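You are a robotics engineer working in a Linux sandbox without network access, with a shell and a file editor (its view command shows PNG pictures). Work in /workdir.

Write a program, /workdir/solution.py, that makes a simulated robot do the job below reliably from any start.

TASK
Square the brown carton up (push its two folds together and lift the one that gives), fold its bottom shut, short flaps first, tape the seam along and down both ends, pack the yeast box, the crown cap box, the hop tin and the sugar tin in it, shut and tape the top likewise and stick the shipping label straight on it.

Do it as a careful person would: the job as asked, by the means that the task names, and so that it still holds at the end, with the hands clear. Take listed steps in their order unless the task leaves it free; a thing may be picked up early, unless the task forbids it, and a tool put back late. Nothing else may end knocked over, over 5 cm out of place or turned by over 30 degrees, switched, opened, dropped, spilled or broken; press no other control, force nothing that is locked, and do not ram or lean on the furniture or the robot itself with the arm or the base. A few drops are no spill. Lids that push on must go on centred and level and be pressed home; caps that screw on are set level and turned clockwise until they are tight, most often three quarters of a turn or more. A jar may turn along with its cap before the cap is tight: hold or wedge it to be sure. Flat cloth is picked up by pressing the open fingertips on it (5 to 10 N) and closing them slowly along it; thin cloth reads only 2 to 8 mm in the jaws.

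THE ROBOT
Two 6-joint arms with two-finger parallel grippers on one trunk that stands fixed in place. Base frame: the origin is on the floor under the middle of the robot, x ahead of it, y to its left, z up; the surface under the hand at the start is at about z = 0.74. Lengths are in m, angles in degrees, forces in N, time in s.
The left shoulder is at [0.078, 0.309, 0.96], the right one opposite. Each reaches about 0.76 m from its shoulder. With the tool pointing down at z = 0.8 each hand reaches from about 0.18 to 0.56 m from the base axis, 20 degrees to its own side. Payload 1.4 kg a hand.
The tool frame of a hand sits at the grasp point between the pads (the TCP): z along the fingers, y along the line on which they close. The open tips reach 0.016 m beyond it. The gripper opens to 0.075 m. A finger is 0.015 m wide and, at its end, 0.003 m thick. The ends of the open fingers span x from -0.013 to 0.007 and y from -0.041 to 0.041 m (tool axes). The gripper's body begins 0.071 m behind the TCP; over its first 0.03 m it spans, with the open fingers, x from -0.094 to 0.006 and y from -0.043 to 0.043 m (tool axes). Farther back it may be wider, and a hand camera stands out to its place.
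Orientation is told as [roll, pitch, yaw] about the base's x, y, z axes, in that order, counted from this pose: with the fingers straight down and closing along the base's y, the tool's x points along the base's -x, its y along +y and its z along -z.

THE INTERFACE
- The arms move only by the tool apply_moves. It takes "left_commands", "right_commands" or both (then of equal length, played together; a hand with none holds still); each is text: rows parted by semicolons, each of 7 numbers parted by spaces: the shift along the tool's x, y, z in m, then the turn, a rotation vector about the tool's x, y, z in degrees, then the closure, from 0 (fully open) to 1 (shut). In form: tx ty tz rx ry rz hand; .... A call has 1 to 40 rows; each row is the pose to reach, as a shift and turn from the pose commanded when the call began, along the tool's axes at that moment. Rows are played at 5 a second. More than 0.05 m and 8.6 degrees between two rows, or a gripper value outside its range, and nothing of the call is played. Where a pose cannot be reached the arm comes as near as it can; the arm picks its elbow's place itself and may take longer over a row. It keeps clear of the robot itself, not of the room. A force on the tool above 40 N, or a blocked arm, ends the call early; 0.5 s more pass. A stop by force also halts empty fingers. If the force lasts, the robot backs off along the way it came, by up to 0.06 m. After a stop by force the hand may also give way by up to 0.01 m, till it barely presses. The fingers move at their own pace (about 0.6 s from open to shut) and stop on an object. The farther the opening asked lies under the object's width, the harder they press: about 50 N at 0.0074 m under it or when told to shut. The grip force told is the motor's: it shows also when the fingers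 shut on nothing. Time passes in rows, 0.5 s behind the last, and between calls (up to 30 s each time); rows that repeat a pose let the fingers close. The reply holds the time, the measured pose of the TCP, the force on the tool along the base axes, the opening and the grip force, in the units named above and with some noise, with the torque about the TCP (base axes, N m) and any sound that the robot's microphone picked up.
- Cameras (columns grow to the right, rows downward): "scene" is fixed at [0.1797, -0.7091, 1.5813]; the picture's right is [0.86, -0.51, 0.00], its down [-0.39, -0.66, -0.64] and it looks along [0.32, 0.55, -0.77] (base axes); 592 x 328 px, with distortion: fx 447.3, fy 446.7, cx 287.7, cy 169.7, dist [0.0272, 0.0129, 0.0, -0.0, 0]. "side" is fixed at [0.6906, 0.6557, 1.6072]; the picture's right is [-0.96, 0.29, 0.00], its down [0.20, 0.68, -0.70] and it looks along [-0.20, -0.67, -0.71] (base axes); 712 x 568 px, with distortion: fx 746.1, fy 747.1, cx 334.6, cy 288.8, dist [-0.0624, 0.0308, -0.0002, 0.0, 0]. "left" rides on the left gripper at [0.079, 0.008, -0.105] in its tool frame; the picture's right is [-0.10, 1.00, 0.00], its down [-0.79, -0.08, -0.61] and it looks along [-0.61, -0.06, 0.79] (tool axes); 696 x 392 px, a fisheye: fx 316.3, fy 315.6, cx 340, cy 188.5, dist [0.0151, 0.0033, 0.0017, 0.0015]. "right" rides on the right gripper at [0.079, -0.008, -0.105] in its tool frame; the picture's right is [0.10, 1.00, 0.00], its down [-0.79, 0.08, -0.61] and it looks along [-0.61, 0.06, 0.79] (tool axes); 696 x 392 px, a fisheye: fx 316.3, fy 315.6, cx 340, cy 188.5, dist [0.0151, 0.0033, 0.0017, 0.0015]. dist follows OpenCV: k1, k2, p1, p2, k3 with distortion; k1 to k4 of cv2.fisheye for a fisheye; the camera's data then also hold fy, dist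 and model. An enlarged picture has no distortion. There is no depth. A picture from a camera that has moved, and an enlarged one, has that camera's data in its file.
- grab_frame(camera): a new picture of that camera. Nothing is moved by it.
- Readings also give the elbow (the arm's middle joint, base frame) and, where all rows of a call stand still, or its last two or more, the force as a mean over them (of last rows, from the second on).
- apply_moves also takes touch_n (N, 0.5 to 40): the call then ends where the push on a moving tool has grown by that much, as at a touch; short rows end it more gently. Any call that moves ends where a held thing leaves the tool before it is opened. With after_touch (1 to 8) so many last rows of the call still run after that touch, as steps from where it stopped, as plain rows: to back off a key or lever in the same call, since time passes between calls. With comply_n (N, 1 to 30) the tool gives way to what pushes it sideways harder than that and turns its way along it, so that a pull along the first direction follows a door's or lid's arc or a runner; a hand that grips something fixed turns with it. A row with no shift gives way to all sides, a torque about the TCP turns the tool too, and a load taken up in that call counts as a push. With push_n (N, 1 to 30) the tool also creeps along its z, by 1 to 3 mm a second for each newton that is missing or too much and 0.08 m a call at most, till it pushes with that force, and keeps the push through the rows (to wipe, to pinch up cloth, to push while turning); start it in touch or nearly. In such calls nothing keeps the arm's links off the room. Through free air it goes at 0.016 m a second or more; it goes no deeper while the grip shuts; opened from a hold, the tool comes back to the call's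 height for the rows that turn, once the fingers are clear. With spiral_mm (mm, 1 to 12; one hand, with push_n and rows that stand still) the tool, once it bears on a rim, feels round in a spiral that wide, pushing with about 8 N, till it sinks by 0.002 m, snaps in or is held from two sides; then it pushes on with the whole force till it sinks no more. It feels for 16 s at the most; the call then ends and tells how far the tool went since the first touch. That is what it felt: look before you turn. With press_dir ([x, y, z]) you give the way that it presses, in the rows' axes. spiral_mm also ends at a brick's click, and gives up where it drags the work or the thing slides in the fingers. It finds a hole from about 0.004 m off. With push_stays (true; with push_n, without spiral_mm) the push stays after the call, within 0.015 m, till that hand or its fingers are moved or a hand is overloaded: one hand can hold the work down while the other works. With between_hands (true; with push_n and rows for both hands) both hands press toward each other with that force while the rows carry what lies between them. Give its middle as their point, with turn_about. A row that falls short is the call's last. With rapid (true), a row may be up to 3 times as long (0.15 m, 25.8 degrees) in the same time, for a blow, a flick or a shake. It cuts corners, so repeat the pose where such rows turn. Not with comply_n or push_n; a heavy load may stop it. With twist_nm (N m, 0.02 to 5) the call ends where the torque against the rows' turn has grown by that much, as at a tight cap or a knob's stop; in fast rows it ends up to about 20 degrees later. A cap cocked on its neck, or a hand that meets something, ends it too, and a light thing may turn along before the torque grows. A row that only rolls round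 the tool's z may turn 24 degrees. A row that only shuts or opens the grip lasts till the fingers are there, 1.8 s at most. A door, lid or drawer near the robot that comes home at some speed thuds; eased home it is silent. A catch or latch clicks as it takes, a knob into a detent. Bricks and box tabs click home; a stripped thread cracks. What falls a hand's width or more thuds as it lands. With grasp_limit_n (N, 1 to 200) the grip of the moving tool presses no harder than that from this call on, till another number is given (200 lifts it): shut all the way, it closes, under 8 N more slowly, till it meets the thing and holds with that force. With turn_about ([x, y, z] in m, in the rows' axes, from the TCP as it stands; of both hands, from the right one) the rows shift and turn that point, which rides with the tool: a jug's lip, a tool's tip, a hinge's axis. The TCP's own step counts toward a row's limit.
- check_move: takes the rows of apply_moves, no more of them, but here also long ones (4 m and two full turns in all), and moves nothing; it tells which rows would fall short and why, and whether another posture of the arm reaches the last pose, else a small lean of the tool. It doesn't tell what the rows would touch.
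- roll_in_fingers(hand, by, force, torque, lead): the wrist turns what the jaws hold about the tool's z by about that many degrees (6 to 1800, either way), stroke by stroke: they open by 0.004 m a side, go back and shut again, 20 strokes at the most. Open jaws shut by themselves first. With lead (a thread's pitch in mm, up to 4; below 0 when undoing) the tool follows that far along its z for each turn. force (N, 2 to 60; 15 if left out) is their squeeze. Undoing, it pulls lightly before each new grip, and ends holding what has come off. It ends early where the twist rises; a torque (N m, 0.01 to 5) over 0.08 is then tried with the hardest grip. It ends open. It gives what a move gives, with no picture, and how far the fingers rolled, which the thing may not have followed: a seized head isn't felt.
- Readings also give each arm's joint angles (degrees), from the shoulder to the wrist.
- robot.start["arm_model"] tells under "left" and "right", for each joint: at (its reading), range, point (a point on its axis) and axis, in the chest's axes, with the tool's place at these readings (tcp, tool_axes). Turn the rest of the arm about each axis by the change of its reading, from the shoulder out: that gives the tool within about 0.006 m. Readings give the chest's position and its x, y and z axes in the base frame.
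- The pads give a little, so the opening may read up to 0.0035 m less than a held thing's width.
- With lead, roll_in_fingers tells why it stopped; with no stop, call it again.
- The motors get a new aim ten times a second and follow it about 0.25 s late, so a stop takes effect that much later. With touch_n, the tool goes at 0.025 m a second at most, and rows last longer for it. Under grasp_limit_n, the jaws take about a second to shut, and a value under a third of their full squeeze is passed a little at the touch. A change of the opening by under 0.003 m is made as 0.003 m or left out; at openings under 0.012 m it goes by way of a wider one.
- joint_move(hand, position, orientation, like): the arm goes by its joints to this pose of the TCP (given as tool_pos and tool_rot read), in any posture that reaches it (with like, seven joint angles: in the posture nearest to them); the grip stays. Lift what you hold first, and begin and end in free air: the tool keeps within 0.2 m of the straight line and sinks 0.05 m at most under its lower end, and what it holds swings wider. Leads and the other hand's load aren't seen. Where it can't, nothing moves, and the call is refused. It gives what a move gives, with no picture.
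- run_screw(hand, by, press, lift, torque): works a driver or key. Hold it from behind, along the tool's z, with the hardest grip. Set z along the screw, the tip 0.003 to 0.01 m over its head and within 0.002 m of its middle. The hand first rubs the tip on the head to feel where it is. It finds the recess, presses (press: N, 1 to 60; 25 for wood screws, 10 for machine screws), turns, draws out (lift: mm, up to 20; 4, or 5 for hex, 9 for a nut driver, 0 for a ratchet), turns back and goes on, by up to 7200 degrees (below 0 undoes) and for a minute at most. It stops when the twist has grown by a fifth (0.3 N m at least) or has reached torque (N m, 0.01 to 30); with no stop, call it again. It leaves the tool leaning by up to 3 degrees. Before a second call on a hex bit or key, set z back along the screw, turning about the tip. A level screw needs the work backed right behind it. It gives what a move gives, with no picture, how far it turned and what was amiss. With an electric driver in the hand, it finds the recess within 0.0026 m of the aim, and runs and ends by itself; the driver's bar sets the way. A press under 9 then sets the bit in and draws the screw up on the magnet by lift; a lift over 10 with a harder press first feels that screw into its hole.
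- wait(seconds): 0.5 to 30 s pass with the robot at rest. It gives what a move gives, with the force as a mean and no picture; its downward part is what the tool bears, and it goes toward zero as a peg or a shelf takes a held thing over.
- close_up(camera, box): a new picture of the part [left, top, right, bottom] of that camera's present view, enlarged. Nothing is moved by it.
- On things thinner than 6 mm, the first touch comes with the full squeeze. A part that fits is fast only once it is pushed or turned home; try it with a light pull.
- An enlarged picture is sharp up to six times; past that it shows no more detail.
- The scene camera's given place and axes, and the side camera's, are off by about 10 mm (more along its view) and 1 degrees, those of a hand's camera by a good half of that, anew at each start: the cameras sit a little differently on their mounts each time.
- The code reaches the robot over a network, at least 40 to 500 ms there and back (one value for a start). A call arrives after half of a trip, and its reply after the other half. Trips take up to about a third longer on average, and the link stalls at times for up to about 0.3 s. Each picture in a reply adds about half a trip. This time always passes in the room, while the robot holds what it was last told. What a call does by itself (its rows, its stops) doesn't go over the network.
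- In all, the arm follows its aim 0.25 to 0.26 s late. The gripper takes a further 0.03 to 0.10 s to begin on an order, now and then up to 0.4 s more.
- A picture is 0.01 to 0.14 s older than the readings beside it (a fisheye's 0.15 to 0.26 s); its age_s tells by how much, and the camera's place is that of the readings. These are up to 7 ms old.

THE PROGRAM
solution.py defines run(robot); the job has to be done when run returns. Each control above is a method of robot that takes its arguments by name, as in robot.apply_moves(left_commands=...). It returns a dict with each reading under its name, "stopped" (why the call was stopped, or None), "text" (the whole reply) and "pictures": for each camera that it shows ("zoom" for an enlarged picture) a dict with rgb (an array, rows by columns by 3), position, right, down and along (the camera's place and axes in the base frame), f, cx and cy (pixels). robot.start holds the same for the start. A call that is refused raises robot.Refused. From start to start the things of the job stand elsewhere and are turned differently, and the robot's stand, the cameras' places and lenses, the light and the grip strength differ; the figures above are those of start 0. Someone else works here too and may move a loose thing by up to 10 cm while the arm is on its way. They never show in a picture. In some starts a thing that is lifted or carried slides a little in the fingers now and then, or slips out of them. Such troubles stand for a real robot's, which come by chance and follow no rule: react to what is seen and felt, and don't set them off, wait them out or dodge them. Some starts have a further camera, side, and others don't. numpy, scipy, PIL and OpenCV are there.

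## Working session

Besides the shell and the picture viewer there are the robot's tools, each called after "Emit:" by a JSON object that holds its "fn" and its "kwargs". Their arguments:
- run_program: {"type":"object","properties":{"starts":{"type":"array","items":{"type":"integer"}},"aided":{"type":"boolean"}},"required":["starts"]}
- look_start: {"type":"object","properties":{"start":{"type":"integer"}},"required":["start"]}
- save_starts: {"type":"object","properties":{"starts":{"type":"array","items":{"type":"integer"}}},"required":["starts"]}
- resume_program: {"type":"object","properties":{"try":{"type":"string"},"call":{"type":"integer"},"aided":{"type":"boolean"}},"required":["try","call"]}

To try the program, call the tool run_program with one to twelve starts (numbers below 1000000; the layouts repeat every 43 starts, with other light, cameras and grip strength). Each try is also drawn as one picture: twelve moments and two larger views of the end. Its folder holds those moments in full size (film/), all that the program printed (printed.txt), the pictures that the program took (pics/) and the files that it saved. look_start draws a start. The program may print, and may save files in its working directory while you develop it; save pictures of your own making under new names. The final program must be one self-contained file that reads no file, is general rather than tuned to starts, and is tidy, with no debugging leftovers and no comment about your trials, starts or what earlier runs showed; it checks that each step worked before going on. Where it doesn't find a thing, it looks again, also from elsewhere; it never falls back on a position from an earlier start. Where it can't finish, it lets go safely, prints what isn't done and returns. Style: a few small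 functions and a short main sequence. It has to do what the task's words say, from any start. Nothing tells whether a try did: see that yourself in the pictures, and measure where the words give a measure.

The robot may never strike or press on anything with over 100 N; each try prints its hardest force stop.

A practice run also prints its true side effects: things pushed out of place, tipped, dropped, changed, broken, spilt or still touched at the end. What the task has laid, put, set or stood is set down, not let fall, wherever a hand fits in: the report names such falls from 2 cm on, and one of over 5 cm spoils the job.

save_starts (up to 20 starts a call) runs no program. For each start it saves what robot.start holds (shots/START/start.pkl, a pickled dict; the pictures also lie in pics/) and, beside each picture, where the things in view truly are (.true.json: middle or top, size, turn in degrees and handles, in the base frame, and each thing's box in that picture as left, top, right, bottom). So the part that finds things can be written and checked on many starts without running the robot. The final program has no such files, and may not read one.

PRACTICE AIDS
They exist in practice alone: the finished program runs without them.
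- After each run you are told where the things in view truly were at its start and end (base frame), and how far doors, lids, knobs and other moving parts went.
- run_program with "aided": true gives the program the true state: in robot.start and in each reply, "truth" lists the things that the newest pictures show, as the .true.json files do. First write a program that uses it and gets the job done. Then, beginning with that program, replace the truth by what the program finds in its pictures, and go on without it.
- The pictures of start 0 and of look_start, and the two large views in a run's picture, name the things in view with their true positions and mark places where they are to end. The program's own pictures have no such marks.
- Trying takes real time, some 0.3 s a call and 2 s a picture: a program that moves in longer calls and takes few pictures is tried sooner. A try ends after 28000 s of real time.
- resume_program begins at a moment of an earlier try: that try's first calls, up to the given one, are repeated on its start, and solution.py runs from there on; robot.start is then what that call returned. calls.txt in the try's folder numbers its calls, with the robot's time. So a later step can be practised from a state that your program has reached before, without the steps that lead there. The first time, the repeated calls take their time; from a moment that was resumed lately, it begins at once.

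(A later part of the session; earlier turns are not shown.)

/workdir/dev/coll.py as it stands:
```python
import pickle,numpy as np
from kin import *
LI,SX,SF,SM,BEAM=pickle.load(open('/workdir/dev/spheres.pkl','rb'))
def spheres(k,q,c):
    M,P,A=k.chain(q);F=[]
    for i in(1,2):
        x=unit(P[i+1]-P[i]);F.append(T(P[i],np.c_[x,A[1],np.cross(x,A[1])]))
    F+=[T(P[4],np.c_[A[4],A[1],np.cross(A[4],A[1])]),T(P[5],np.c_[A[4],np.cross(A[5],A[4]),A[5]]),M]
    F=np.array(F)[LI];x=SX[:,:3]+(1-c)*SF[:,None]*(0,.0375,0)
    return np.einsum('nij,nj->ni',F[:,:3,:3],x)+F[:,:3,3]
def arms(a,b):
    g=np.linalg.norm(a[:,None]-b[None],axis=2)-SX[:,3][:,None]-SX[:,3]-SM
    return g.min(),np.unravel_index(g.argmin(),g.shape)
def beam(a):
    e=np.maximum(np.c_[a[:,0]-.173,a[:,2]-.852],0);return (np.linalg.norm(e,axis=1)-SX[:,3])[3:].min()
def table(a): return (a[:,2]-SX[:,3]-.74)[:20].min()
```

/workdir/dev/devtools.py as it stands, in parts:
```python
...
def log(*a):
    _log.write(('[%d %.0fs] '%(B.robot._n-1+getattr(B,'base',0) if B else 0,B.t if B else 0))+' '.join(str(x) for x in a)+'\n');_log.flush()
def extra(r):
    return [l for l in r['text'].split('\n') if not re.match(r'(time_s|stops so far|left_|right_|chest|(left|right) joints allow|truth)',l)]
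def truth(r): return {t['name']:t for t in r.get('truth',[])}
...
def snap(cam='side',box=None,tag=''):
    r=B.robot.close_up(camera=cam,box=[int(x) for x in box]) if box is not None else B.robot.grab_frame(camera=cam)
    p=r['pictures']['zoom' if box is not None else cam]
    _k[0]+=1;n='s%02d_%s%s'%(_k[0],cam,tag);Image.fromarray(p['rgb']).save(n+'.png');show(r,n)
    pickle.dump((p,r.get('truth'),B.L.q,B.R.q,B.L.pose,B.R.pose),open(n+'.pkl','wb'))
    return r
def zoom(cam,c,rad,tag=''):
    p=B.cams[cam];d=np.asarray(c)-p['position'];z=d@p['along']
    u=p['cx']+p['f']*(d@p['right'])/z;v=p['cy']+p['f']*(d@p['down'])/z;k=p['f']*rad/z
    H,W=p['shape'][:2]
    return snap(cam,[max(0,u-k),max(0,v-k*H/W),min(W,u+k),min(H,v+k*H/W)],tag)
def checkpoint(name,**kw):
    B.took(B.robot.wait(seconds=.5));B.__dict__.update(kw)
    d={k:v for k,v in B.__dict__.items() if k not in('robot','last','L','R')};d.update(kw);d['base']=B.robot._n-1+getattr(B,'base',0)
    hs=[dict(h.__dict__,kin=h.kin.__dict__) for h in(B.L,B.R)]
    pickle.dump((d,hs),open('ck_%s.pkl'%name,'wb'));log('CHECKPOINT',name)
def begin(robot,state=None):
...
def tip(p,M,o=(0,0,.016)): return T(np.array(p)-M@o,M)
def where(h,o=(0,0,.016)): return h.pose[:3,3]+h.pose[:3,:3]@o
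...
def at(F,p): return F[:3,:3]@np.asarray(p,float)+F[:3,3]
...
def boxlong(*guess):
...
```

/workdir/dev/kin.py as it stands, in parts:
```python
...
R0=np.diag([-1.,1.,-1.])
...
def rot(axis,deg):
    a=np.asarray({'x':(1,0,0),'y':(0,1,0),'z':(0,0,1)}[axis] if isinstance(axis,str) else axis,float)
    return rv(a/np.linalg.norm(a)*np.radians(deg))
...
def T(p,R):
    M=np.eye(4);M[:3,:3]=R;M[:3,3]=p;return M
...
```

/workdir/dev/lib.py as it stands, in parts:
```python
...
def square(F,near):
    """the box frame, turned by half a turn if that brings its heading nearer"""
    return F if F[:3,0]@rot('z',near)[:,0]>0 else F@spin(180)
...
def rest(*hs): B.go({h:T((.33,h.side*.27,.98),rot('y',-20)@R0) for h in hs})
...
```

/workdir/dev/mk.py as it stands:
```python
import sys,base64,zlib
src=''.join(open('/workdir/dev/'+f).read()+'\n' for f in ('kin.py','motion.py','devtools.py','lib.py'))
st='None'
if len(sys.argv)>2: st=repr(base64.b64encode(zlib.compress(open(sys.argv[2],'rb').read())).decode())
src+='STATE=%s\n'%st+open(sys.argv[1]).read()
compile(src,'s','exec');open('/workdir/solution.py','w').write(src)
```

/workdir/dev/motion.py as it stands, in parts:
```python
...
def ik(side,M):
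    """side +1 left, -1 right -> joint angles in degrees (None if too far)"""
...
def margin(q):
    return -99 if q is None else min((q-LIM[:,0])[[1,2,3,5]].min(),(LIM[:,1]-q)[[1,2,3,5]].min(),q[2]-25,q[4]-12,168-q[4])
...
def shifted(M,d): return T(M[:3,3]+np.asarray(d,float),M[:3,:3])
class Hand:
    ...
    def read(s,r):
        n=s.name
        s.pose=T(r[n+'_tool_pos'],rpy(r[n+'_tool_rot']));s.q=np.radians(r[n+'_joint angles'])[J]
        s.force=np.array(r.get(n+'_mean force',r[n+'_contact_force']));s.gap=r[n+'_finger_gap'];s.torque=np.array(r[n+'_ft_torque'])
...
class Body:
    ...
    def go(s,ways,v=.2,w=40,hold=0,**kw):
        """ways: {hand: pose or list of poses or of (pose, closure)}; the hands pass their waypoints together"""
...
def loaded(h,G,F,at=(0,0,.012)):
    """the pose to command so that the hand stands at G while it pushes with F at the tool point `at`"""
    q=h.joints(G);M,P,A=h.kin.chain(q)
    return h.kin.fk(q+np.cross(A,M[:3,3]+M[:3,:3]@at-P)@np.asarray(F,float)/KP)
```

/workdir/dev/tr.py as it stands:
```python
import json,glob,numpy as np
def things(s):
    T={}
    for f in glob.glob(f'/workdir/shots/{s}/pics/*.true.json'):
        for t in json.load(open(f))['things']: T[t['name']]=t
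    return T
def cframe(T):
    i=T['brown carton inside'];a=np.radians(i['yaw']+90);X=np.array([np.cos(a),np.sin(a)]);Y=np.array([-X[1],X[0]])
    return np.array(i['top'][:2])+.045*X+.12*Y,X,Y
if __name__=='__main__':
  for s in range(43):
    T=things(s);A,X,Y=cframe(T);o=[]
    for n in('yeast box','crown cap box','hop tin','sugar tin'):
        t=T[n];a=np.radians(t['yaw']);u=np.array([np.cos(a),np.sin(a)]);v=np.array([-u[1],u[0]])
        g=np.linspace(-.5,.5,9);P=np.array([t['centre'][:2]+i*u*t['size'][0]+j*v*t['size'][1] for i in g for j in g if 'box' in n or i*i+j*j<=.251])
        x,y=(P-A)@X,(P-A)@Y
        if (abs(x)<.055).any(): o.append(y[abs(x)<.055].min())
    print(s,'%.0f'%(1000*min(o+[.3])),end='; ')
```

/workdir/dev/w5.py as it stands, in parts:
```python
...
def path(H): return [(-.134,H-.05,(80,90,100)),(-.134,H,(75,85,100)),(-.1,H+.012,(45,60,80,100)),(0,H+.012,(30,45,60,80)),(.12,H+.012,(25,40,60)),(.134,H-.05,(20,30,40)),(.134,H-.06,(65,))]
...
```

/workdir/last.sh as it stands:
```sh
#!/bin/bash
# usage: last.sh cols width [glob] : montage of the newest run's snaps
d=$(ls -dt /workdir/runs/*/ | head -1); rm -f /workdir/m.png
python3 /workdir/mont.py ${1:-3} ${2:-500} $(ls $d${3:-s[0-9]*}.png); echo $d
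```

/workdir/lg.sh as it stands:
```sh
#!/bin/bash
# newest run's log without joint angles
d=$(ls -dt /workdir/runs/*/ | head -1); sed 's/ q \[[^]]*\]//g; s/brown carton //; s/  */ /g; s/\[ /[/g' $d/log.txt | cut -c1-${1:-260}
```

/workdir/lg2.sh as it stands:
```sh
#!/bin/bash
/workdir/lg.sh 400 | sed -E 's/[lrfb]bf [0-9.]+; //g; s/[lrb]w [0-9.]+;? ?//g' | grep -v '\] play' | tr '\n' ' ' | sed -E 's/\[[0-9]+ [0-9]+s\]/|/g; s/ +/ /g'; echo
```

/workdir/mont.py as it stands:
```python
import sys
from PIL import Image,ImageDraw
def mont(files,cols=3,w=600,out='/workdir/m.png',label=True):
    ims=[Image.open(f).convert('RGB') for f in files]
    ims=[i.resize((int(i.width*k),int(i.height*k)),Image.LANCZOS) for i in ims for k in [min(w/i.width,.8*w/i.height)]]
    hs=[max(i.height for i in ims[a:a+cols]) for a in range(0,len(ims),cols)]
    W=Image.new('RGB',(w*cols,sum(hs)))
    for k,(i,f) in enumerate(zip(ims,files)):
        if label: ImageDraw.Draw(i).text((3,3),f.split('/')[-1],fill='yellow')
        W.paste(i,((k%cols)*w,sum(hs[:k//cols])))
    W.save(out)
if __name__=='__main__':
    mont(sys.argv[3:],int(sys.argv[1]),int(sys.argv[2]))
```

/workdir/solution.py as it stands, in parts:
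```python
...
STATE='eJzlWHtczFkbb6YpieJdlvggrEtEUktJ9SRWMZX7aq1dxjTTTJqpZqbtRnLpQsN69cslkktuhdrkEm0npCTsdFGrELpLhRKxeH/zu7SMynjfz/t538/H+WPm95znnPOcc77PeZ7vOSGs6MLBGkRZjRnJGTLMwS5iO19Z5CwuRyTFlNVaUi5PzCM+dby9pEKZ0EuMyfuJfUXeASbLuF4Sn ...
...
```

Emit:
{"fn": "resume_program", "kwargs": {"try": "054_start12", "call": 400, "aided": true}}

```text
start 12: the program ran to its end; ended at 897 s after 84 calls; force stops 0; side effects: none; picture: runs/056_start12/film.png
truly, at the start (base frame, m): brown carton middle [0.48, 0.075, 0.742], turned -90.0 degrees; yeast box middle [0.378, 0.305, 0.755], turned -171.0 degrees; brown carton inside top [0.435, 0.075, 0.828], turned -90.0 degrees; crown cap box middle [0.385, 0.469, 0.76], turned -155.0 degrees; hop tin middle [0.682, 0.282, 0.76], turned -85.0 degrees; sugar tin middle [0.568, 0.294, 0.759], turned 86.0 degrees; shipping label middle [0.665, -0.28, 0.815], turned -90.0 degrees; brown carton back bottom flap middle [0.386, -0.095, 0.752], turned to 0.0 degrees (shut 90.0, open 0.0); brown carton right bottom flap middle [0.39, -0.13, 0.745], turned to -0.0 degrees (shut 90.0, open 0.0); brown carton front bottom flap middle [0.386, 0.075, 0.742], turned to 0.0 degrees (shut 90.0, open 0.0); brown carton left bottom flap middle [0.39, 0.11, 0.749], turned to 0.0 degrees (shut 90.0, open 0.0); brown carton back wall middle [0.48, -0.095, 0.752], turned to 178.0 degrees (shut 90.0, open 0.0); brown carton left wall middle [0.48, 0.11, 0.749], turned to 2.0 degrees (shut 90.0, open 0.0); brown carton right wall middle [0.48, -0.13, 0.745], turned to 2.0 degrees (shut 90.0, open 0.0); brown carton back top flap middle [0.574, -0.095, 0.752], turned to 0.0 degrees (shut 90.0, open 0.0); brown carton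 left top flap middle [0.57, 0.11, 0.749], turned to 0.0 degrees (shut 90.0, open 0.0)
truly, at the end (base frame, m): brown carton middle [0.454, 0.105, 0.792], turned -15.0 degrees; shipping label middle [0.665, -0.28, 0.815], turned -90.0 degrees; brown carton right wall middle [0.553, -0.011, 0.792], turned to 87.7 degrees (shut 90.0, open 0.0); brown carton right top flap middle [0.511, -0.001, 0.834], turned to 96.3 degrees (shut 90.0, open 0.0); brown carton back top flap middle [0.428, -0.023, 0.843], turned to 90.1 degrees (shut 90.0, open 0.0); brown carton front top flap middle [0.443, 0.063, 0.843], turned to 90.4 degrees (shut 90.0, open 0.0); brown carton back wall middle [0.417, -0.064, 0.792], turned to 92.3 degrees (shut 90.0, open 0.0); label feeder middle [0.691, -0.28, 0.777], turned -90.0 degrees; brown carton front bottom flap middle [0.443, 0.063, 0.742], turned to 90.0 degrees (shut 90.0, open 0.0); leaflet middle [0.849, 0.11, 0.873], turned -90.0 degrees; brown carton left top flap middle [0.36, 0.042, 0.835], turned to 95.6 degrees (shut 90.0, open 0.0); brown carton left wall middle [0.318, 0.051, 0.792], turned to 87.7 degrees (shut 90.0, open 0.0)
truly, parts that move: brown carton back bottom flap turns from 90 (shut) to 0 (open) degrees: 0 at the start, 0 to 0 on the way, 0 at the end; brown carton right bottom flap turns from 90 (shut) to 0 (open) degrees: -0 at the start, -0 to 89.8 on the way, 89.7 at the end; brown carton front bottom flap turns from 90 (shut) to 0 (open) degrees: 0 at the start, 0 to 90 on the way, 90 at the end; brown carton left bottom flap turns from 90 (shut) to 0 (open) degrees: 0 at the start, 0 to 0 on the way, 0 at the end; brown carton back wall turns from 90 (shut) to 0 (open) degrees: 178 at the start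, 92.2 to 178 on the way, 92.3 at the end; brown carton left wall turns from 90 (shut) to 0 (open) degrees: 2 at the start, 2 to 87.8 on the way, 87.7 at the end; brown carton right wall turns from 90 (shut) to 0 (open) degrees: 2 at the start, 2 to 87.8 on the way, 87.7 at the end; brown carton back top flap turns from 90 (shut) to 0 (open) degrees: 0 at the start, -8.8 to 90.4 on the way, 90.1 at the end
```

```bash
cd /workdir; ./lg.sh 330 | grep -E 'roller|stop|CHECK|box \[' | sed -E 's/^\[[0-9]+ [0-9]+s\] roller//'; ./last.sh 2 600
```

```text
[401 787s] box [0.435 0.021 0.74 ] 165.0
 -137 5 56 phi 85 axis [0.01 0. ] true -141 5 51 box 2 -86 -15.0 L 112 -10 102 F 0 0 -3
 -136 3 43 phi 84 axis [0.02 0. ] true -141 5 37 box 2 -86 -15.0 L 112 -10 102 F -3 -2 -3
 -134 2 46 phi 85 axis [0.01 0. ] true -140 4 42 box 2 -86 -15.0 L 112 -11 102 F 2 2 -3
 -133 1 47 phi 85 axis [0.01 0. ] true -139 4 43 box 2 -86 -15.0 L 112 -11 102 F -3 0 -3
 -132 2 49 phi 85 axis [-0. 0.01] true -139 5 44 box 2 -86 -15.0 L 112 -11 102 F -5 -1 -5 heard: rip
 -131 2 49 phi 85 axis [-0. 0.01] true -139 5 45 box 2 -86 -15.0 L 112 -11 102 F -7 -1 -4
 -130 1 52 phi 86 axis [-0.01 0.01] true -138 4 48 box 2 -86 -15.0 L 112 -11 102 F -7 -1 -5
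 -128 2 57 phi 86 axis [-0.01 0.01] true -137 5 54 box 2 -86 -15.0 L 112 -10 102 F -5 0 -5 heard: snap, rip
 -128 2 61 phi 86 axis [-0.01 0.01] true -137 5 56 box 2 -86 -15.0 L 112 -10 102 F -8 0 -6
 -128 2 72 phi 86 axis [-0.01 0.01] true -138 5 68 box 2 -86 -15.0 L 112 -10 102 F -6 0 -5 heard: rip
 -127 1 83 phi 86 axis [-0.01 0.01] true -137 4 79 box 2 -86 -15.0 L 112 -10 102 F -5 1 -7
 -128 1 92 phi 86 axis [-0.01 0.02] true -137 4 88 box 2 -86 -15.0 L 112 -10 102 F -6 0 -6 heard: rip
 -138 3 119 phi 81 axis [0.01 0.01] true -143 4 114 box 2 -86 -15.0 L 112 -10 102 F -1 0 -4
 -128 -2 117 phi 78 axis [0.01 -0.02] true -133 -1 112 box 2 -86 -15.0 L 112 -10 102 F -2 0 -2
 -128 4 114 phi 78 axis [0.02 0. ] true -134 6 110 box 2 -86 -15.0 L 112 -10 102 F -1 0 -4
 -127 6 113 phi 77 axis [0.04 0.01] true -133 8 110 box 2 -86 -15.0 L 112 -10 102 F -8 -3 -1
 -126 8 114 phi 76 axis [0.05 0. ] true -134 10 110 box 2 -86 -15.0 L 112 -11 102 F -8 -2 -1
 -126 9 114 phi 74 axis [0.07 0. ] true -133 11 111 box 2 -86 -15.0 L 112 -11 102 F -7 -1 -1
 -125 10 115 phi 73 axis [0.08 0. ] true -133 13 112 box 2 -86 -15.0 L 112 -11 102 F -8 -1 0
 -76 -3 120 phi 77 axis [0.02 -0.02] true -83 -1 118 box 2 -86 -15.0 L 112 -11 102 F -4 -1 3 heard: rip
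 -73 -3 119 phi 78 axis [0.01 -0.02] true -80 -1 118 box 2 -86 -15.0 L 2 -73 103 F -1 0 3
 111 0 118 phi 40 axis [-0. -0.] true 105 3 114 box 2 -86 -15.0 L 2 -73 103 F -1 0 3 heard: rip, rip, rip, rip
[448 838s] CHECKPOINT a
 151 0 89 phi 35 axis [-0.01 0.01] true 149 3 82 box 2 -86 -15.0 L 2 -73 103 F 0 0 -2
 141 -8 84 phi 36 axis [-0.05 0.01] true 140 -5 77 box 2 -86 -15.0 L 2 -73 103 F 3 0 -4 heard: rip
 141 1 84 phi 35 axis [-0.01 0.01] true 139 2 77 box 2 -86 -15.0 L 2 -73 102 F 0 0 -2
 140 0 78 phi 35 axis [-0.01 0.01] true 139 2 72 box 2 -86 -15.0 L 2 -73 102 F 3 0 -2
 140 1 71 phi 35 axis [-0. 0.01] true 139 2 65 box 2 -86 -15.0 L 3 -73 103 F 5 0 0
 139 1 64 phi 35 axis [0. 0.] true 139 2 57 box 2 -86 -15.0 L 4 -73 102 F 8 0 0 heard: rip
 139 1 46 phi 35 axis [0. 0.] true 139 1 40 box 2 -86 -15.0 L 4 -73 103 F 7 0 0 heard: snap, rip
 138 8 39 phi 44 axis [0. 0.03] true 138 10 33 box 2 -86 -15.0 L 4 -73 103 F 7 0 -6 heard: rip
 137 2 45 phi 50 axis [-0.02 0.02] true 136 4 39 box 2 -86 -15.0 L 4 -73 103 F 8 0 -5 heard: snap
 140 -9 56 phi 58 axis [-0.03 -0.02] true 140 -7 49 box 2 -86 -15.0 L 4 -73 102 F 9 0 -3
 182 3 139 phi 55 axis [-0.01 0.01] true 178 6 133 box 2 -86 -15.0 L 2 -73 103 F 0 -1 -5
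 100 162 163 phi 56 axis [0. 0.] true 98 165 157 box 2 -86 -15.0 L 2 -73 103 F 0 -1 -3
[482 891s] CHECKPOINT b
/workdir/runs/056_start12/
```

View /workdir/m.png

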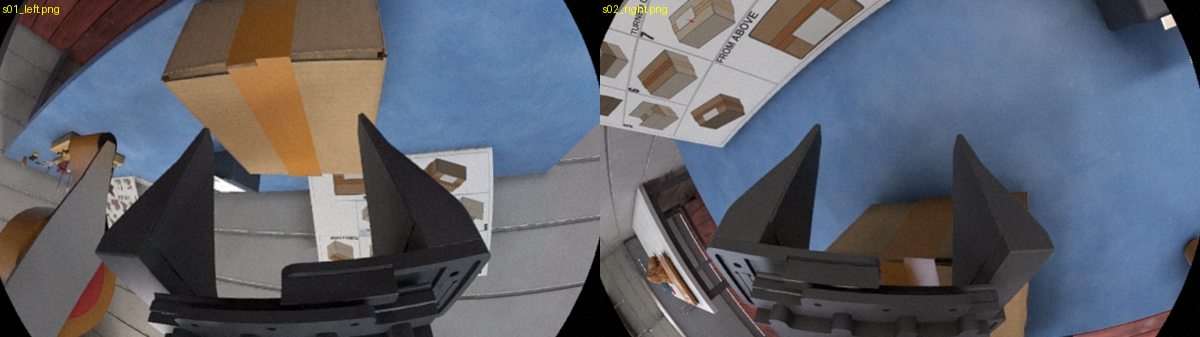

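```bash
cd /workdir
cd dev; cat > e33.py <<'E'
def run(robot):
    B=begin(robot,STATE);L,R=B.L,B.R;SHOW[:]=['shipping label','label feeder']
    t=truth(zoom('side',(.67,-.28,.80),.09));log(t.get('shipping label'),t.get('label feeder'));zoom('scene',(.67,-.28,.80),.12)
    zoom('side',(.84,.11,.87),.22)
    B.go({R:[(T((.5,-.28,.9),rot('y',-50)@R0),0),T((.56,-.28,.83),rot('y',-70)@R0)]},hold=1);snap('right')
E
python3 mk.py e33.py ../runs/056_start12/ck_b.pkl && python3 dry.py 12 2>&1 | tail -20
```

```text
dry ok: 6 calls, 3 s
```

Emit:
{"fn": "resume_program", "kwargs": {"try": "056_start12", "call": 482, "aided": true}}

```text
start 12: the program ran to its end; ended at 895 s after 5 calls; force stops 0; side effects: none; picture: runs/057_start12/film.png
truly, at the start (base frame, m): brown carton middle [0.48, 0.075, 0.742], turned -90.0 degrees; yeast box middle [0.378, 0.305, 0.755], turned -171.0 degrees; brown carton inside top [0.435, 0.075, 0.828], turned -90.0 degrees; crown cap box middle [0.385, 0.469, 0.76], turned -155.0 degrees; hop tin middle [0.682, 0.282, 0.76], turned -85.0 degrees; sugar tin middle [0.568, 0.294, 0.759], turned 86.0 degrees; shipping label middle [0.665, -0.28, 0.815], turned -90.0 degrees; brown carton back bottom flap middle [0.386, -0.095, 0.752], turned to 0.0 degrees (shut 90.0, open 0.0); brown carton right bottom flap middle [0.39, -0.13, 0.745], turned to -0.0 degrees (shut 90.0, open 0.0); brown carton front bottom flap middle [0.386, 0.075, 0.742], turned to 0.0 degrees (shut 90.0, open 0.0); brown carton left bottom flap middle [0.39, 0.11, 0.749], turned to 0.0 degrees (shut 90.0, open 0.0); brown carton back wall middle [0.48, -0.095, 0.752], turned to 178.0 degrees (shut 90.0, open 0.0); brown carton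 left wall middle [0.48, 0.11, 0.749], turned to 2.0 degrees (shut 90.0, open 0.0); brown carton right wall middle [0.48, -0.13, 0.745], turned to 2.0 degrees (shut 90.0, open 0.0); brown carton back top flap middle [0.574, -0.095, 0.752], turned to 0.0 degrees (shut 90.0, open 0.0); brown carton left top flap middle [0.57, 0.11, 0.749], turned to 0.0 degrees (shut 90.0, open 0.0)
truly, at the end (base frame, m): brown carton middle [0.454, 0.105, 0.792], turned -15.0 degrees; shipping label middle [0.665, -0.28, 0.815], turned -90.0 degrees; label feeder middle [0.691, -0.28, 0.777], turned -90.0 degrees; brown carton back wall middle [0.417, -0.064, 0.792], turned to 92.3 degrees (shut 90.0, open 0.0); brown carton right wall middle [0.553, -0.011, 0.792], turned to 87.7 degrees (shut 90.0, open 0.0); brown carton left top flap middle [0.36, 0.042, 0.835], turned to 95.6 degrees (shut 90.0, open 0.0); brown carton front top flap middle [0.443, 0.063, 0.843], turned to 90.4 degrees (shut 90.0, open 0.0); red tape gun middle [0.291, -0.372, 0.769], turned 64.0 degrees; brown carton right top flap middle [0.511, -0.001, 0.834], turned to 96.3 degrees (shut 90.0, open 0.0); brown carton back top flap middle [0.428, -0.023, 0.843], turned to 90.1 degrees (shut 90.0, open 0.0); brown carton left wall middle [0.318, 0.051, 0.792], turned to 87.7 degrees (shut 90.0, open 0.0); brown carton front bottom flap middle [0.443, 0.063, 0.742], turned to 90.0 degrees (shut 90.0, open 0.0); cheek panel middle [0.545, -0.645, 0.805], turned -90.0 degrees; spacer tube middle [0.485, -0.645, 0.805], turned -90.0 degrees; spacer tube middle [0.43, -0.645, 0.805], turned -90.0 degrees; cheek panel middle [0.545, -0.695, 0.805], turned -90.0 degrees
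truly, parts that move: brown carton back bottom flap turns from 90 (shut) to 0 (open) degrees: 0 at the start, 0 to 0 on the way, 0 at the end; brown carton right bottom flap turns from 90 (shut) to 0 (open) degrees: -0 at the start, -0 to -0 on the way, -0 at the end; brown carton front bottom flap turns from 90 (shut) to 0 (open) degrees: 0 at the start, 0 to 90 on the way, 90 at the end; brown carton left bottom flap turns from 90 (shut) to 0 (open) degrees: 0 at the start, 0 to 0 on the way, 0 at the end; brown carton back wall turns from 90 (shut) to 0 (open) degrees: 178 at the start, 92.2 to 178 on the way, 92.3 at the end; brown carton left wall turns from 90 (shut) to 0 (open) degrees: 2 at the start, 2 to 87.8 on the way, 87.7 at the end; brown carton right wall turns from 90 (shut) to 0 (open) degrees: 2 at the start, 2 to 87.8 on the way, 87.7 at the end; brown carton back top flap turns from 90 (shut) to 0 (open) degrees: 0 at the start, 0 to 90.3 on the way, 90.1 at the end
```

```bash
cd /workdir; ./lg.sh 700 | tail -7; ./last.sh 2 700
```

```text
[482 891s] RESUMED [0. -0.1 0.2] 0.075 [-0.2 -0.2 0.1] 0.0528
[483 891s] s01_side btf 90.1; bw 92.3; fbf 90.0; ftf 90.4; label feeder [0.691, -0.28, 0.777] y-90.0 t0; ltf 95.6; lw 87.7; rtf 96.3; rw 87.7; shipping label [0.665, -0.28, 0.815] y-90.0 t0
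[483 891s] {'name': 'shipping label', 'centre': [0.665, -0.28, 0.815], 'size': [0.076, 0.114, 0.0], 'yaw': -90.0, 'tilt': 0, 'foot_top_z': [0.814, 0.816]} {'name': 'label feeder', 'centre': [0.691, -0.28, 0.777], 'size': [0.12, 0.118, 0.075], 'yaw': -90.0, 'tilt': 0, 'foot_top_z': [0.74, 0.815]}
[484 891s] s02_scene btf 90.1; bw 92.3; fbf 90.0; ftf 90.4; label feeder [0.691, -0.28, 0.777] y-90.0 t0; ltf 95.6; lw 87.7; rtf 96.3; rw 87.7; shipping label [0.665, -0.28, 0.815] y-90.0 t0
[485 891s] s03_side btf 90.1; bw 92.3; fbf 90.0; ftf 90.4; label feeder [0.691, -0.28, 0.777] y-90.0 t0; ltf 95.6; lw 87.7; rtf 96.3; rw 87.7; shipping label [0.665, -0.28, 0.815] y-90.0 t0
[486 895s] play 9 r [0.559 -0.279 0.833] err [-1. 1. 2.] 0.3deg F [-1.4 0.2 1.5] gap 0.075
[487 895s] s04_right btf 90.1; bw 92.3; fbf 90.0; ftf 90.4; label feeder [0.691, -0.28, 0.777] y-90.0 t0; ltf 95.6; lw 87.7; rtf 96.3; rw 87.7; shipping label [0.665, -0.28, 0.815] y-90.0 t0
/workdir/runs/057_start12/
```

View /workdir/m.png

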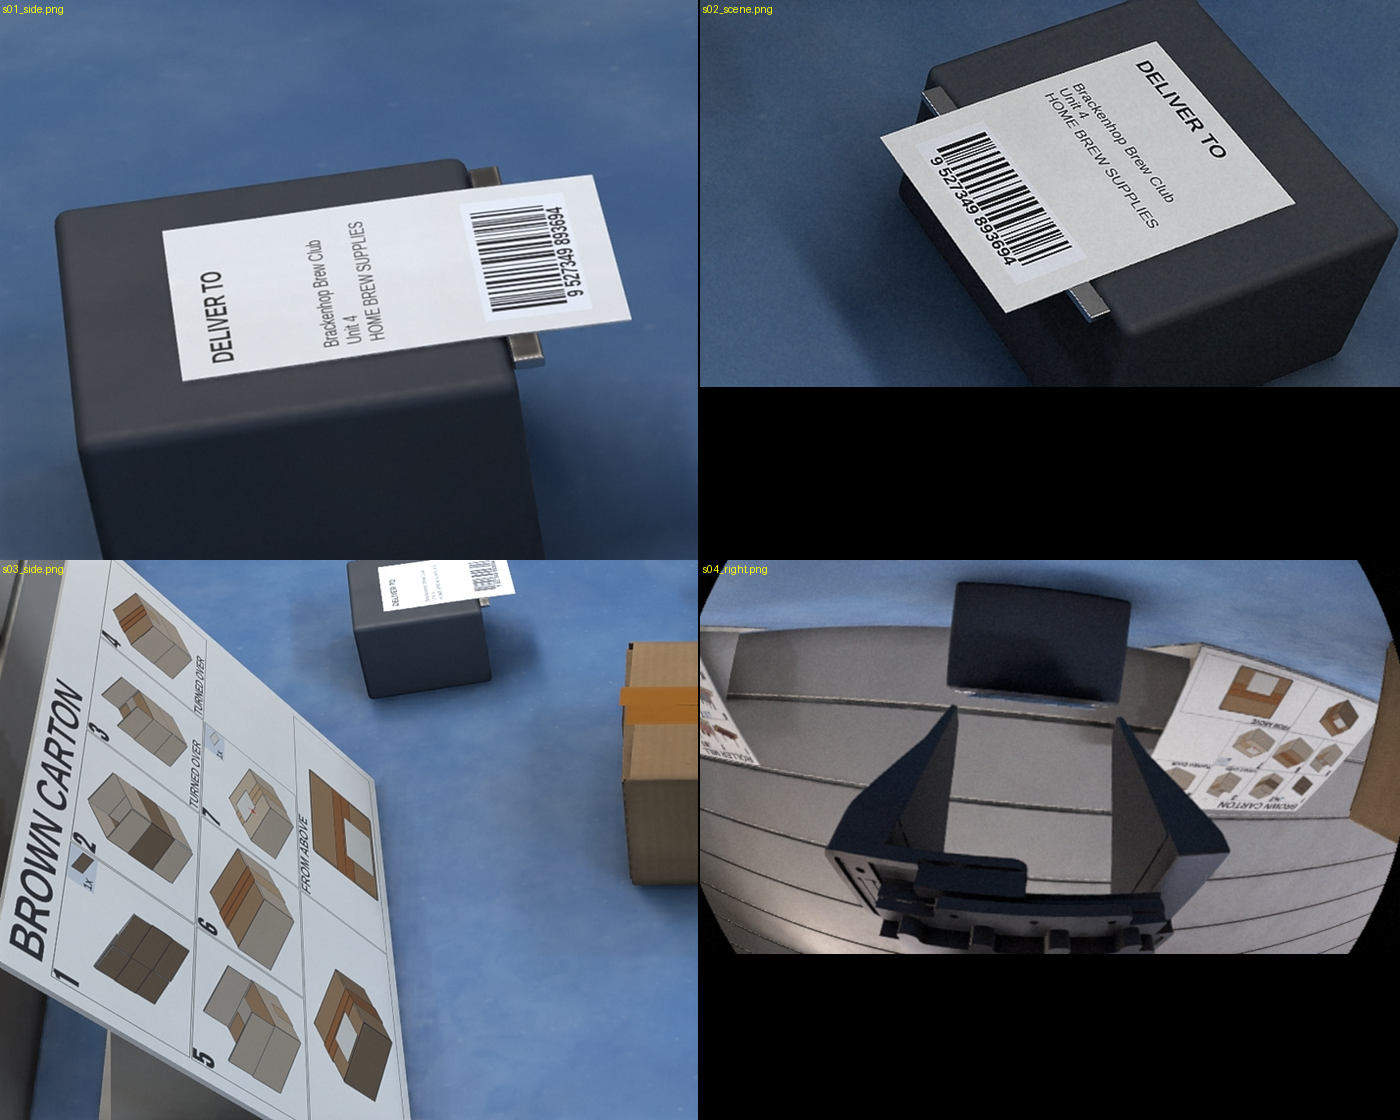

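```bash
cd /workdir; python3 - <<'E'
from PIL import Image
im=Image.open('runs/057_start12/film.png');print(im.size);w,h=im.size
im.crop((0,int(h*.55),w,h)).save('m.png')
E
```

```text
(1280, 1000)
```

View /workdir/m.png

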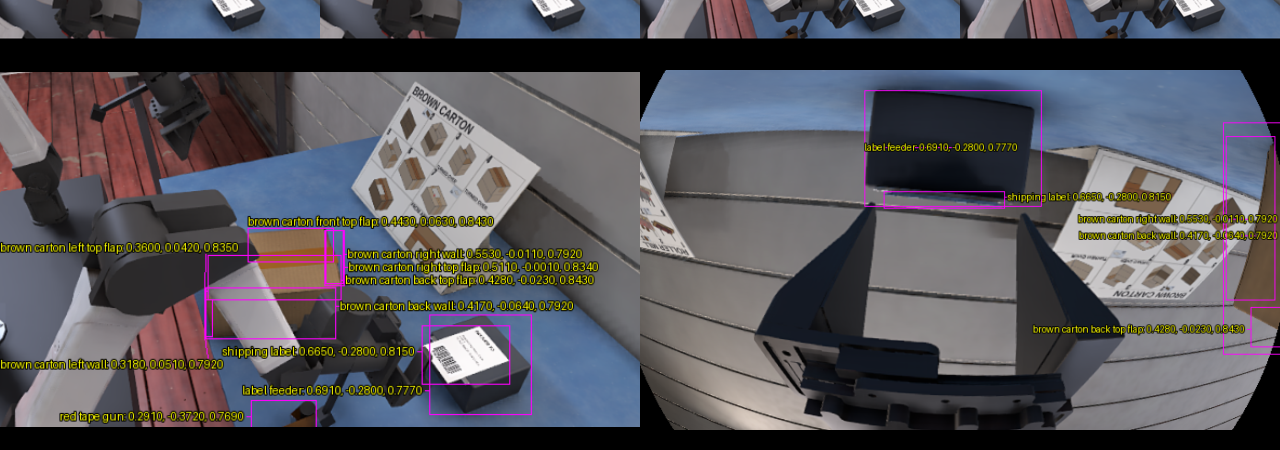

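```bash
cd /workdir/dev; cat > w9.py <<'E'
import os;os.chdir('/tmp/dry')
exec(''.join(open('/workdir/dev/'+f).read()+'\n' for f in ('kin.py','motion.py','devtools.py','lib.py')))
import sys;sys.path.insert(0,'/workdir/dev');import tr
def flat(p,roll): return rot('y',p-90)@rot('z',roll)@R0
rows=[]
for s in range(43):
    t=tr.things(s).get('shipping label')
    if not t: print(s,'none');continue
    Lb=T(t['centre'],rot('z',t['yaw']+90))
    rows.append((t['centre'][0],s,t['centre'][1],t['yaw']+90,[[int(margin(ik(-1,Lb@tip((-.04,0,0),flat(p,r)))) ) for p in(0,15,30,45)] for r in(90,-90)]))
for r in sorted(rows)[::3]: print(r)
for x in(.43,.48):
  F=T((x,.02,.74),rot('z',165))
  print([[int(margin(ik(-1,F@T((0,-.044,.11),rot('z',180))@tip((-.04,0,0),flat(p,r))))) for p in(0,15,30,45)] for r in(90,-90)])
E
python3 w9.py
```

```text
(0.515, 3, -0.28, 0.0, [[-39, -10, 22, 32], [-41, -13, 20, 31]])
(0.565, 8, -0.33, 0.0, [[-28, -1, 29, 29], [-26, 1, 34, 36]])
(0.565, 41, -0.43, 0.0, [[-25, 2, 20, 17], [-16, 12, 43, 48]])
(0.607, 25, -0.429, -25.0, [[-9, 17, 40, 44], [-15, 10, 22, 20]])
(0.636, 16, -0.381, -10.0, [[-9, 16, 32, 34], [-10, 14, 29, 30]])
(0.643, 40, -0.37, 28.0, [[-3, 12, 0, -5], [11, 25, 34, 44]])
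(0.651, 24, -0.48, -8.0, [[-3, 21, 24, 23], [0, 25, 37, 40]])
(0.658, 34, -0.247, -21.0, [[7, 36, 42, 51], [-4, 18, 10, 5]])
(0.665, 12, -0.28, 0.0, [[-4, 20, 32, 33], [-5, 19, 29, 30]])
(0.67, 4, -0.387, -23.0, [[3, 29, 42, 46], [-3, 21, 19, 17]])
(0.676, 0, -0.417, 19.0, [[2, 16, 6, 1], [15, 32, 39, 44]])
(0.681, 29, -0.274, 20.0, [[-2, 22, 17, 14], [6, 32, 44, 49]])
(0.69, 42, -0.413, 21.0, [[5, 15, 5, 0], [19, 31, 38, 36]])
(0.716, 20, -0.36, 37.0, [[15, 7, -6, -13], [16, 20, 19, -99]])
(0.796, 6, -0.194, -21.0, [[-99, 7, -99, -99], [28, 17, 8, 2]])
[[-5, 4, 19, 33], [-4, -32, -41, -41]]
[[0, 7, 20, 20], [1, -17, -31, -34]]
```

```bash
cd /workdir/dev; cat >> lib.py <<'E'
def flat(p,roll): return rot('y',p-90)@rot('z',roll)@R0
E
cat > e34.py <<'E'
def run(robot):
    B=begin(robot,STATE);L,R=B.L,B.R;SHOW[:]=['shipping label','label feeder'];H=.1055
    Lb=T((.665,-.28,.815),rot('z',0));G=tip((-.04,0,0),flat(28,90))
    def look(c,cam='side'): zoom(cam,c,.11);log(*extra(B.last))
    B.go({R:[(Lb@shifted(G,(-.1,0,.08)),.55),Lb@shifted(G,(-.04,0,.0))]},hold=1);snap('right')
    B.go({R:Lb@G},v=.05,hold=1);look(at(Lb,(-.03,0,0)))
    B.go({R:(None,1)},hold=3);look(at(Lb,(-.03,0,0)))
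    B.go({R:Lb@shifted(G,(-.02,0,.012))},v=.03,hold=1);look(at(Lb,(-.03,0,0)))
    B.go({R:Lb@shifted(G,(-.06,0,.06))},v=.05,hold=1);look(at(Lb,(-.06,0,.04)));snap('right')
    F=square(boxlong(.435,.02,165),165);D=F@T((0,-.044,H),rot('z',180))
    B.go({R:[Lb@shifted(G,(-.1,.05,.14)),D@shifted(G,(0,0,.10))]},hold=1);look(at(D,(0,0,.07)));snap('right')
    checkpoint('a',F=F)
E
python3 mk.py e34.py ../runs/056_start12/ck_b.pkl && python3 dry.py 12 2>&1 | tail -20
```

```text
call 13 NEAR {'arms': (-0.003, 12, (27, 9))}
dry ok: 16 calls, 16 s
```

Emit:
{"fn": "resume_program", "kwargs": {"try": "056_start12", "call": 482, "aided": true}}

```text
start 12: the program ran to its end; ended at 911 s after 16 calls; force stops 0; side effects: kit label is still touched; picture: runs/058_start12/film.png
truly, at the start (base frame, m): brown carton middle [0.48, 0.075, 0.742], turned -90.0 degrees; yeast box middle [0.378, 0.305, 0.755], turned -171.0 degrees; brown carton inside top [0.435, 0.075, 0.828], turned -90.0 degrees; crown cap box middle [0.385, 0.469, 0.76], turned -155.0 degrees; hop tin middle [0.682, 0.282, 0.76], turned -85.0 degrees; sugar tin middle [0.568, 0.294, 0.759], turned 86.0 degrees; shipping label middle [0.665, -0.28, 0.815], turned -90.0 degrees; brown carton back bottom flap middle [0.386, -0.095, 0.752], turned to 0.0 degrees (shut 90.0, open 0.0); brown carton right bottom flap middle [0.39, -0.13, 0.745], turned to -0.0 degrees (shut 90.0, open 0.0); brown carton front bottom flap middle [0.386, 0.075, 0.742], turned to 0.0 degrees (shut 90.0, open 0.0); brown carton left bottom flap middle [0.39, 0.11, 0.749], turned to 0.0 degrees (shut 90.0, open 0.0); brown carton back wall middle [0.48, -0.095, 0.752], turned to 178.0 degrees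 (shut 90.0, open 0.0); brown carton left wall middle [0.48, 0.11, 0.749], turned to 2.0 degrees (shut 90.0, open 0.0); brown carton right wall middle [0.48, -0.13, 0.745], turned to 2.0 degrees (shut 90.0, open 0.0); brown carton back top flap middle [0.574, -0.095, 0.752], turned to 0.0 degrees (shut 90.0, open 0.0); brown carton left top flap middle [0.57, 0.11, 0.749], turned to 0.0 degrees (shut 90.0, open 0.0)
truly, at the end (base frame, m): brown carton middle [0.454, 0.105, 0.792], turned -15.0 degrees; shipping label middle [0.453, 0.028, 0.924], turned -101.0 degrees; brown carton front top flap middle [0.443, 0.063, 0.843], turned to 90.4 degrees (shut 90.0, open 0.0); brown carton back top flap middle [0.428, -0.023, 0.843], turned to 90.1 degrees (shut 90.0, open 0.0); brown carton left top flap middle [0.36, 0.042, 0.835], turned to 95.6 degrees (shut 90.0, open 0.0); brown carton right top flap middle [0.511, -0.001, 0.834], turned to 96.3 degrees (shut 90.0, open 0.0); brown carton left wall middle [0.318, 0.051, 0.792], turned to 87.7 degrees (shut 90.0, open 0.0); brown carton back wall middle [0.417, -0.064, 0.792], turned to 92.3 degrees (shut 90.0, open 0.0); brown carton front bottom flap middle [0.443, 0.063, 0.742], turned to 90.0 degrees (shut 90.0, open 0.0); brown carton right wall middle [0.553, -0.011, 0.792], turned to 87.7 degrees (shut 90.0, open 0.0); red tape gun middle [0.291, -0.372, 0.769], turned 64.0 degrees
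truly, parts that move: brown carton back bottom flap turns from 90 (shut) to 0 (open) degrees: 0 at the start, 0 to 90 on the way, 90 at the end; brown carton right bottom flap turns from 90 (shut) to 0 (open) degrees: -0 at the start, -0 to -0 on the way, -0 at the end; brown carton front bottom flap turns from 90 (shut) to 0 (open) degrees: 0 at the start, 0 to 90 on the way, 90 at the end; brown carton left bottom flap turns from 90 (shut) to 0 (open) degrees: 0 at the start, 0 to 0 on the way, 0 at the end; brown carton back wall turns from 90 (shut) to 0 (open) degrees: 178 at the start, 92.3 to 178 on the way, 92.3 at the end; brown carton left wall turns from 90 (shut) to 0 (open) degrees: 2 at the start, 2 to 87.7 on the way, 87.7 at the end; brown carton right wall turns from 90 (shut) to 0 (open) degrees: 2 at the start, 2 to 87.7 on the way, 87.7 at the end; brown carton back top flap turns from 90 (shut) to 0 (open) degrees: 0 at the start, 0 to 90.1 on the way, 90.1 at the end
```

```bash
cd /workdir; ./lg.sh 400 | sed -E 's/ [lrfb][tb]f [0-9.]+;//g; s/[lrb]w [0-9.]+;? ?//g'; ./last.sh 3 500
```

```text
[482 891s] RESUMED [0. -0.1 0.2] 0.075 [-0.2 -0.2 0.1] 0.0528
[483 895s] play 17 r [0.57 -0.279 0.825] err [-2. 1. 2.] 0.1deg F [-1.2 0.3 1.9] gap 0.0339
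[484 895s] s01_right label feeder [0.691, -0.28, 0.777] y-90.0 t0; shipping label [0.665, -0.28, 0.815] y-90.0 t0
[485 897s] play 5 r [0.61 -0.28 0.826] err [-1. -1. 3.] 0.5deg F [1.7 -0.3 -2.3] gap 0.0339
[486 897s] s02_side label feeder [0.691, -0.28, 0.777] y-90.0 t0; shipping label [0.665, -0.28, 0.815] y-90.0 t0
[486 897s] 
[487 900s] play 4 r [0.613 -0.28 0.837] err [2. -1. 14.] 2.4deg F [-5.3 0.4 3.7] gap 0.0003
[488 900s] s03_side label feeder [0.691, -0.28, 0.777] y-90.0 t0; shipping label [0.668, -0.279, 0.824] y-90.0 t0
[488 900s] 
[489 902s] play 5 r [0.594 -0.283 0.836] err [3. -3. 1.] 1.3deg F [1.9 0.5 -0.7] gap 0.0003
[490 902s] s04_side label feeder [0.691, -0.28, 0.777] y-90.0 t0; shipping label [0.645, -0.282, 0.83] y-89.0 t29
[490 902s] 
[491 905s] play 8 r [0.552 -0.281 0.881] err [0. -1. -2.] 0.2deg F [-1.8 -0.5 -0.6] gap 0.0003
[492 905s] s05_side label feeder [0.691, -0.28, 0.777] y-90.0 t0; shipping label [0.6, -0.282, 0.846] y-88.0 t34
[492 905s] 
[493 905s] s06_right label feeder [0.691, -0.28, 0.777] y-90.0 t0; shipping label [0.6, -0.282, 0.846] y-88.0 t34
[494 905s] box [0.435 0.02 0.74 ] 165.0
[495 909s] play 13 r [0.407 0.042 0.957] err [0. 0. 0.] 0.0deg F [-2.3 -7.4 -0.6] gap 0.0003 right hand out of reach, approached as far as the arm can: row 12 (row 12: the arm would meet the other arm; short by 0.036 m and 2.0 degrees)
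[496 909s] s07_side shipping label [0.453, 0.028, 0.924] y-101.0 t40
[496 909s] right hand out of reach, approached as far as the arm can: row 12 (row 12: the arm would meet the other arm; short by 0.036 m and 2.0 degrees)
[497 909s] s08_right shipping label [0.453, 0.028, 0.924] y-101.0 t40
[498 911s] CHECKPOINT a
/workdir/runs/058_start12/
```

View /workdir/m.png

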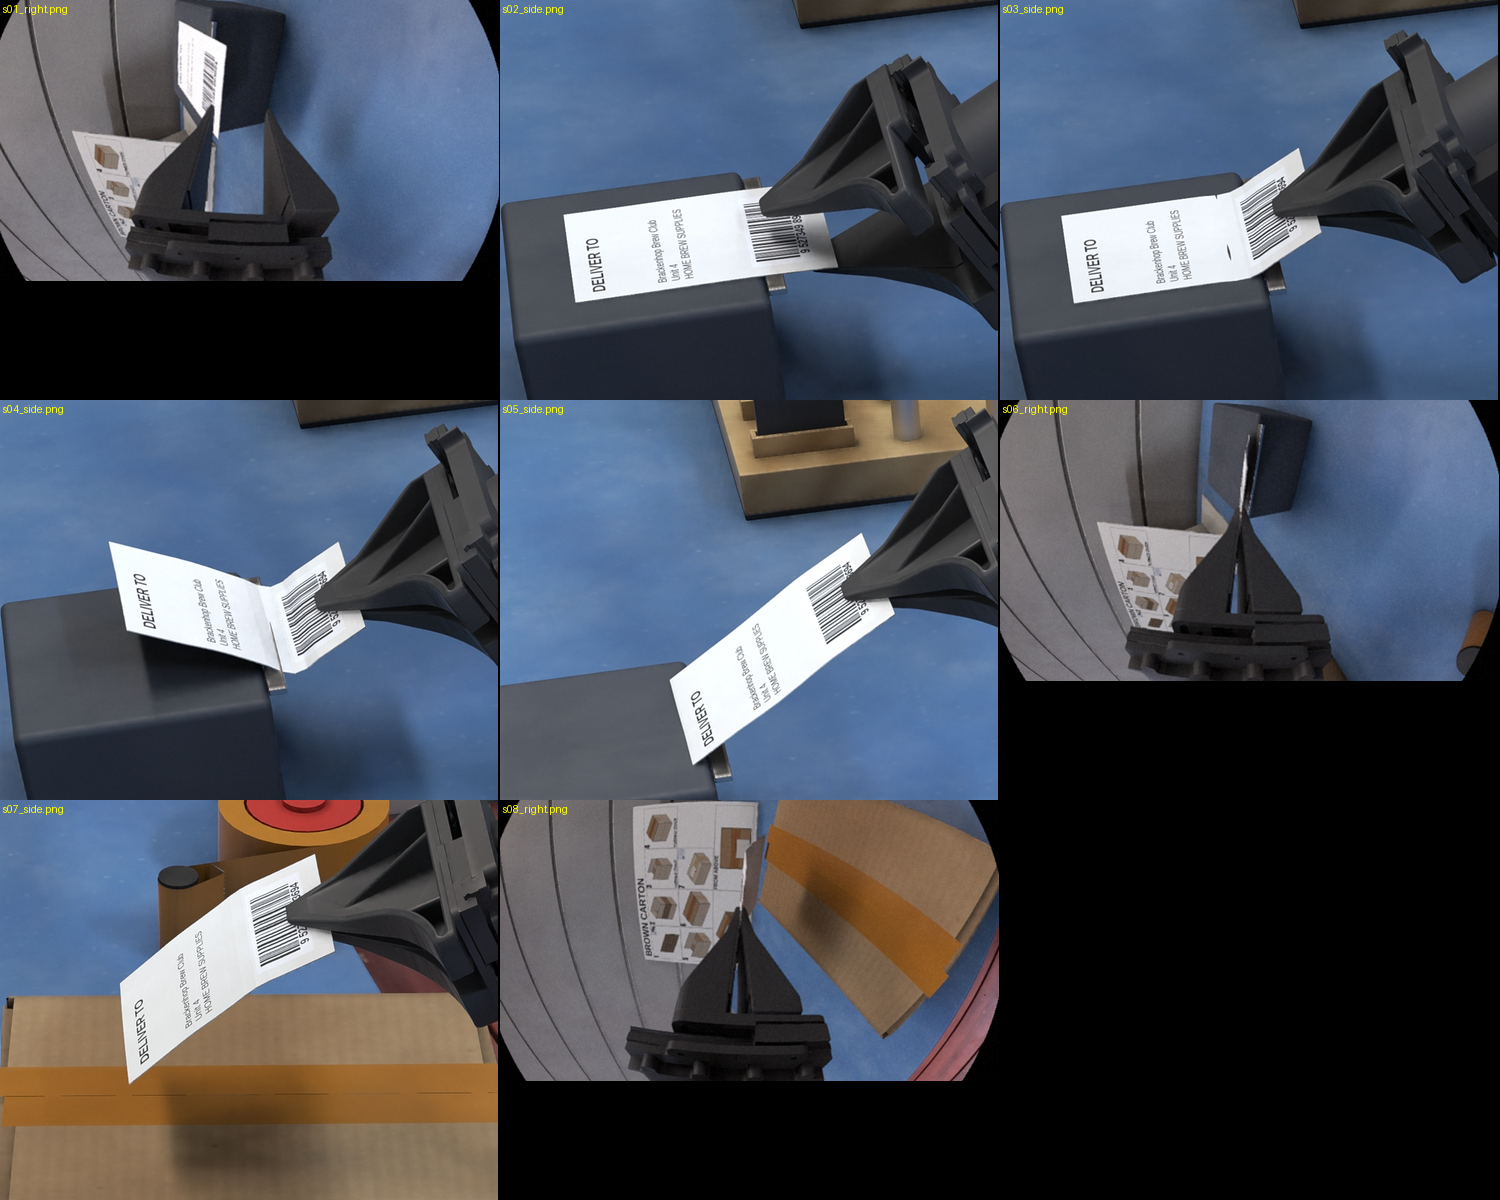

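```bash
cd /workdir/dev; cat > e35.py <<'E'
def run(robot):
    B=begin(robot,STATE);L,R=B.L,B.R;SHOW[:]=['shipping label'];H=.1055;F=B.F
    def look(cam='side'): zoom(cam,at(D,(0,0,.02)),.11);log(at(np.linalg.inv(D),where(R)),*extra(B.last))
    D=F@T((0,-.044,H),rot('z',180));P=lambda x,z:D@tip((x,0,z),flat(28,90))
    B.go({L:T((.35,.45,.98),rot('y',-20)@R0)})
    B.go({R:P(-.02,.08)},hold=1);look()
    B.go({R:P(-.02,.05)},v=.04,hold=1);look()
    B.go({R:[P(-.03,.035),P(-.038,.012)]},v=.04,hold=1);look()
    B.go({R:P(-.038,-.005)},v=.04,hold=2);look()
    B.go({R:[P(-.038,.012),(P(-.038,.016),.85)]},v=.04,hold=3);look()
    B.go({R:P(-.07,.025)},v=.03,hold=1);look()
    B.go({R:P(-.09,.07)},v=.08,hold=1);look()
    Q=lambda x,z,f=0:loaded(R,D@tip((x,0,z),rot('z',55)@rot('y',-10)@R0),(0,0,-f))
    B.go({R:[(Q(.02,.06),1),Q(.02,.02)]});B.go({R:[Q(.02,0),Q(.02,0,8)]},v=.05,hold=2);look()
    B.go({R:[Q(.02,0),Q(.02,.02),Q(-.04,.03),Q(-.04,0),Q(-.04,0,8)]},v=.08,hold=2);look()
    B.go({R:[Q(-.04,0),Q(-.04,.06)]});rest(R);look()
    checkpoint('a')
E
python3 mk.py e35.py ../runs/058_start12/ck_a.pkl && python3 dry.py 12 2>&1 | tail -20
```

```text
dry ok: 25 calls, 28 s
```

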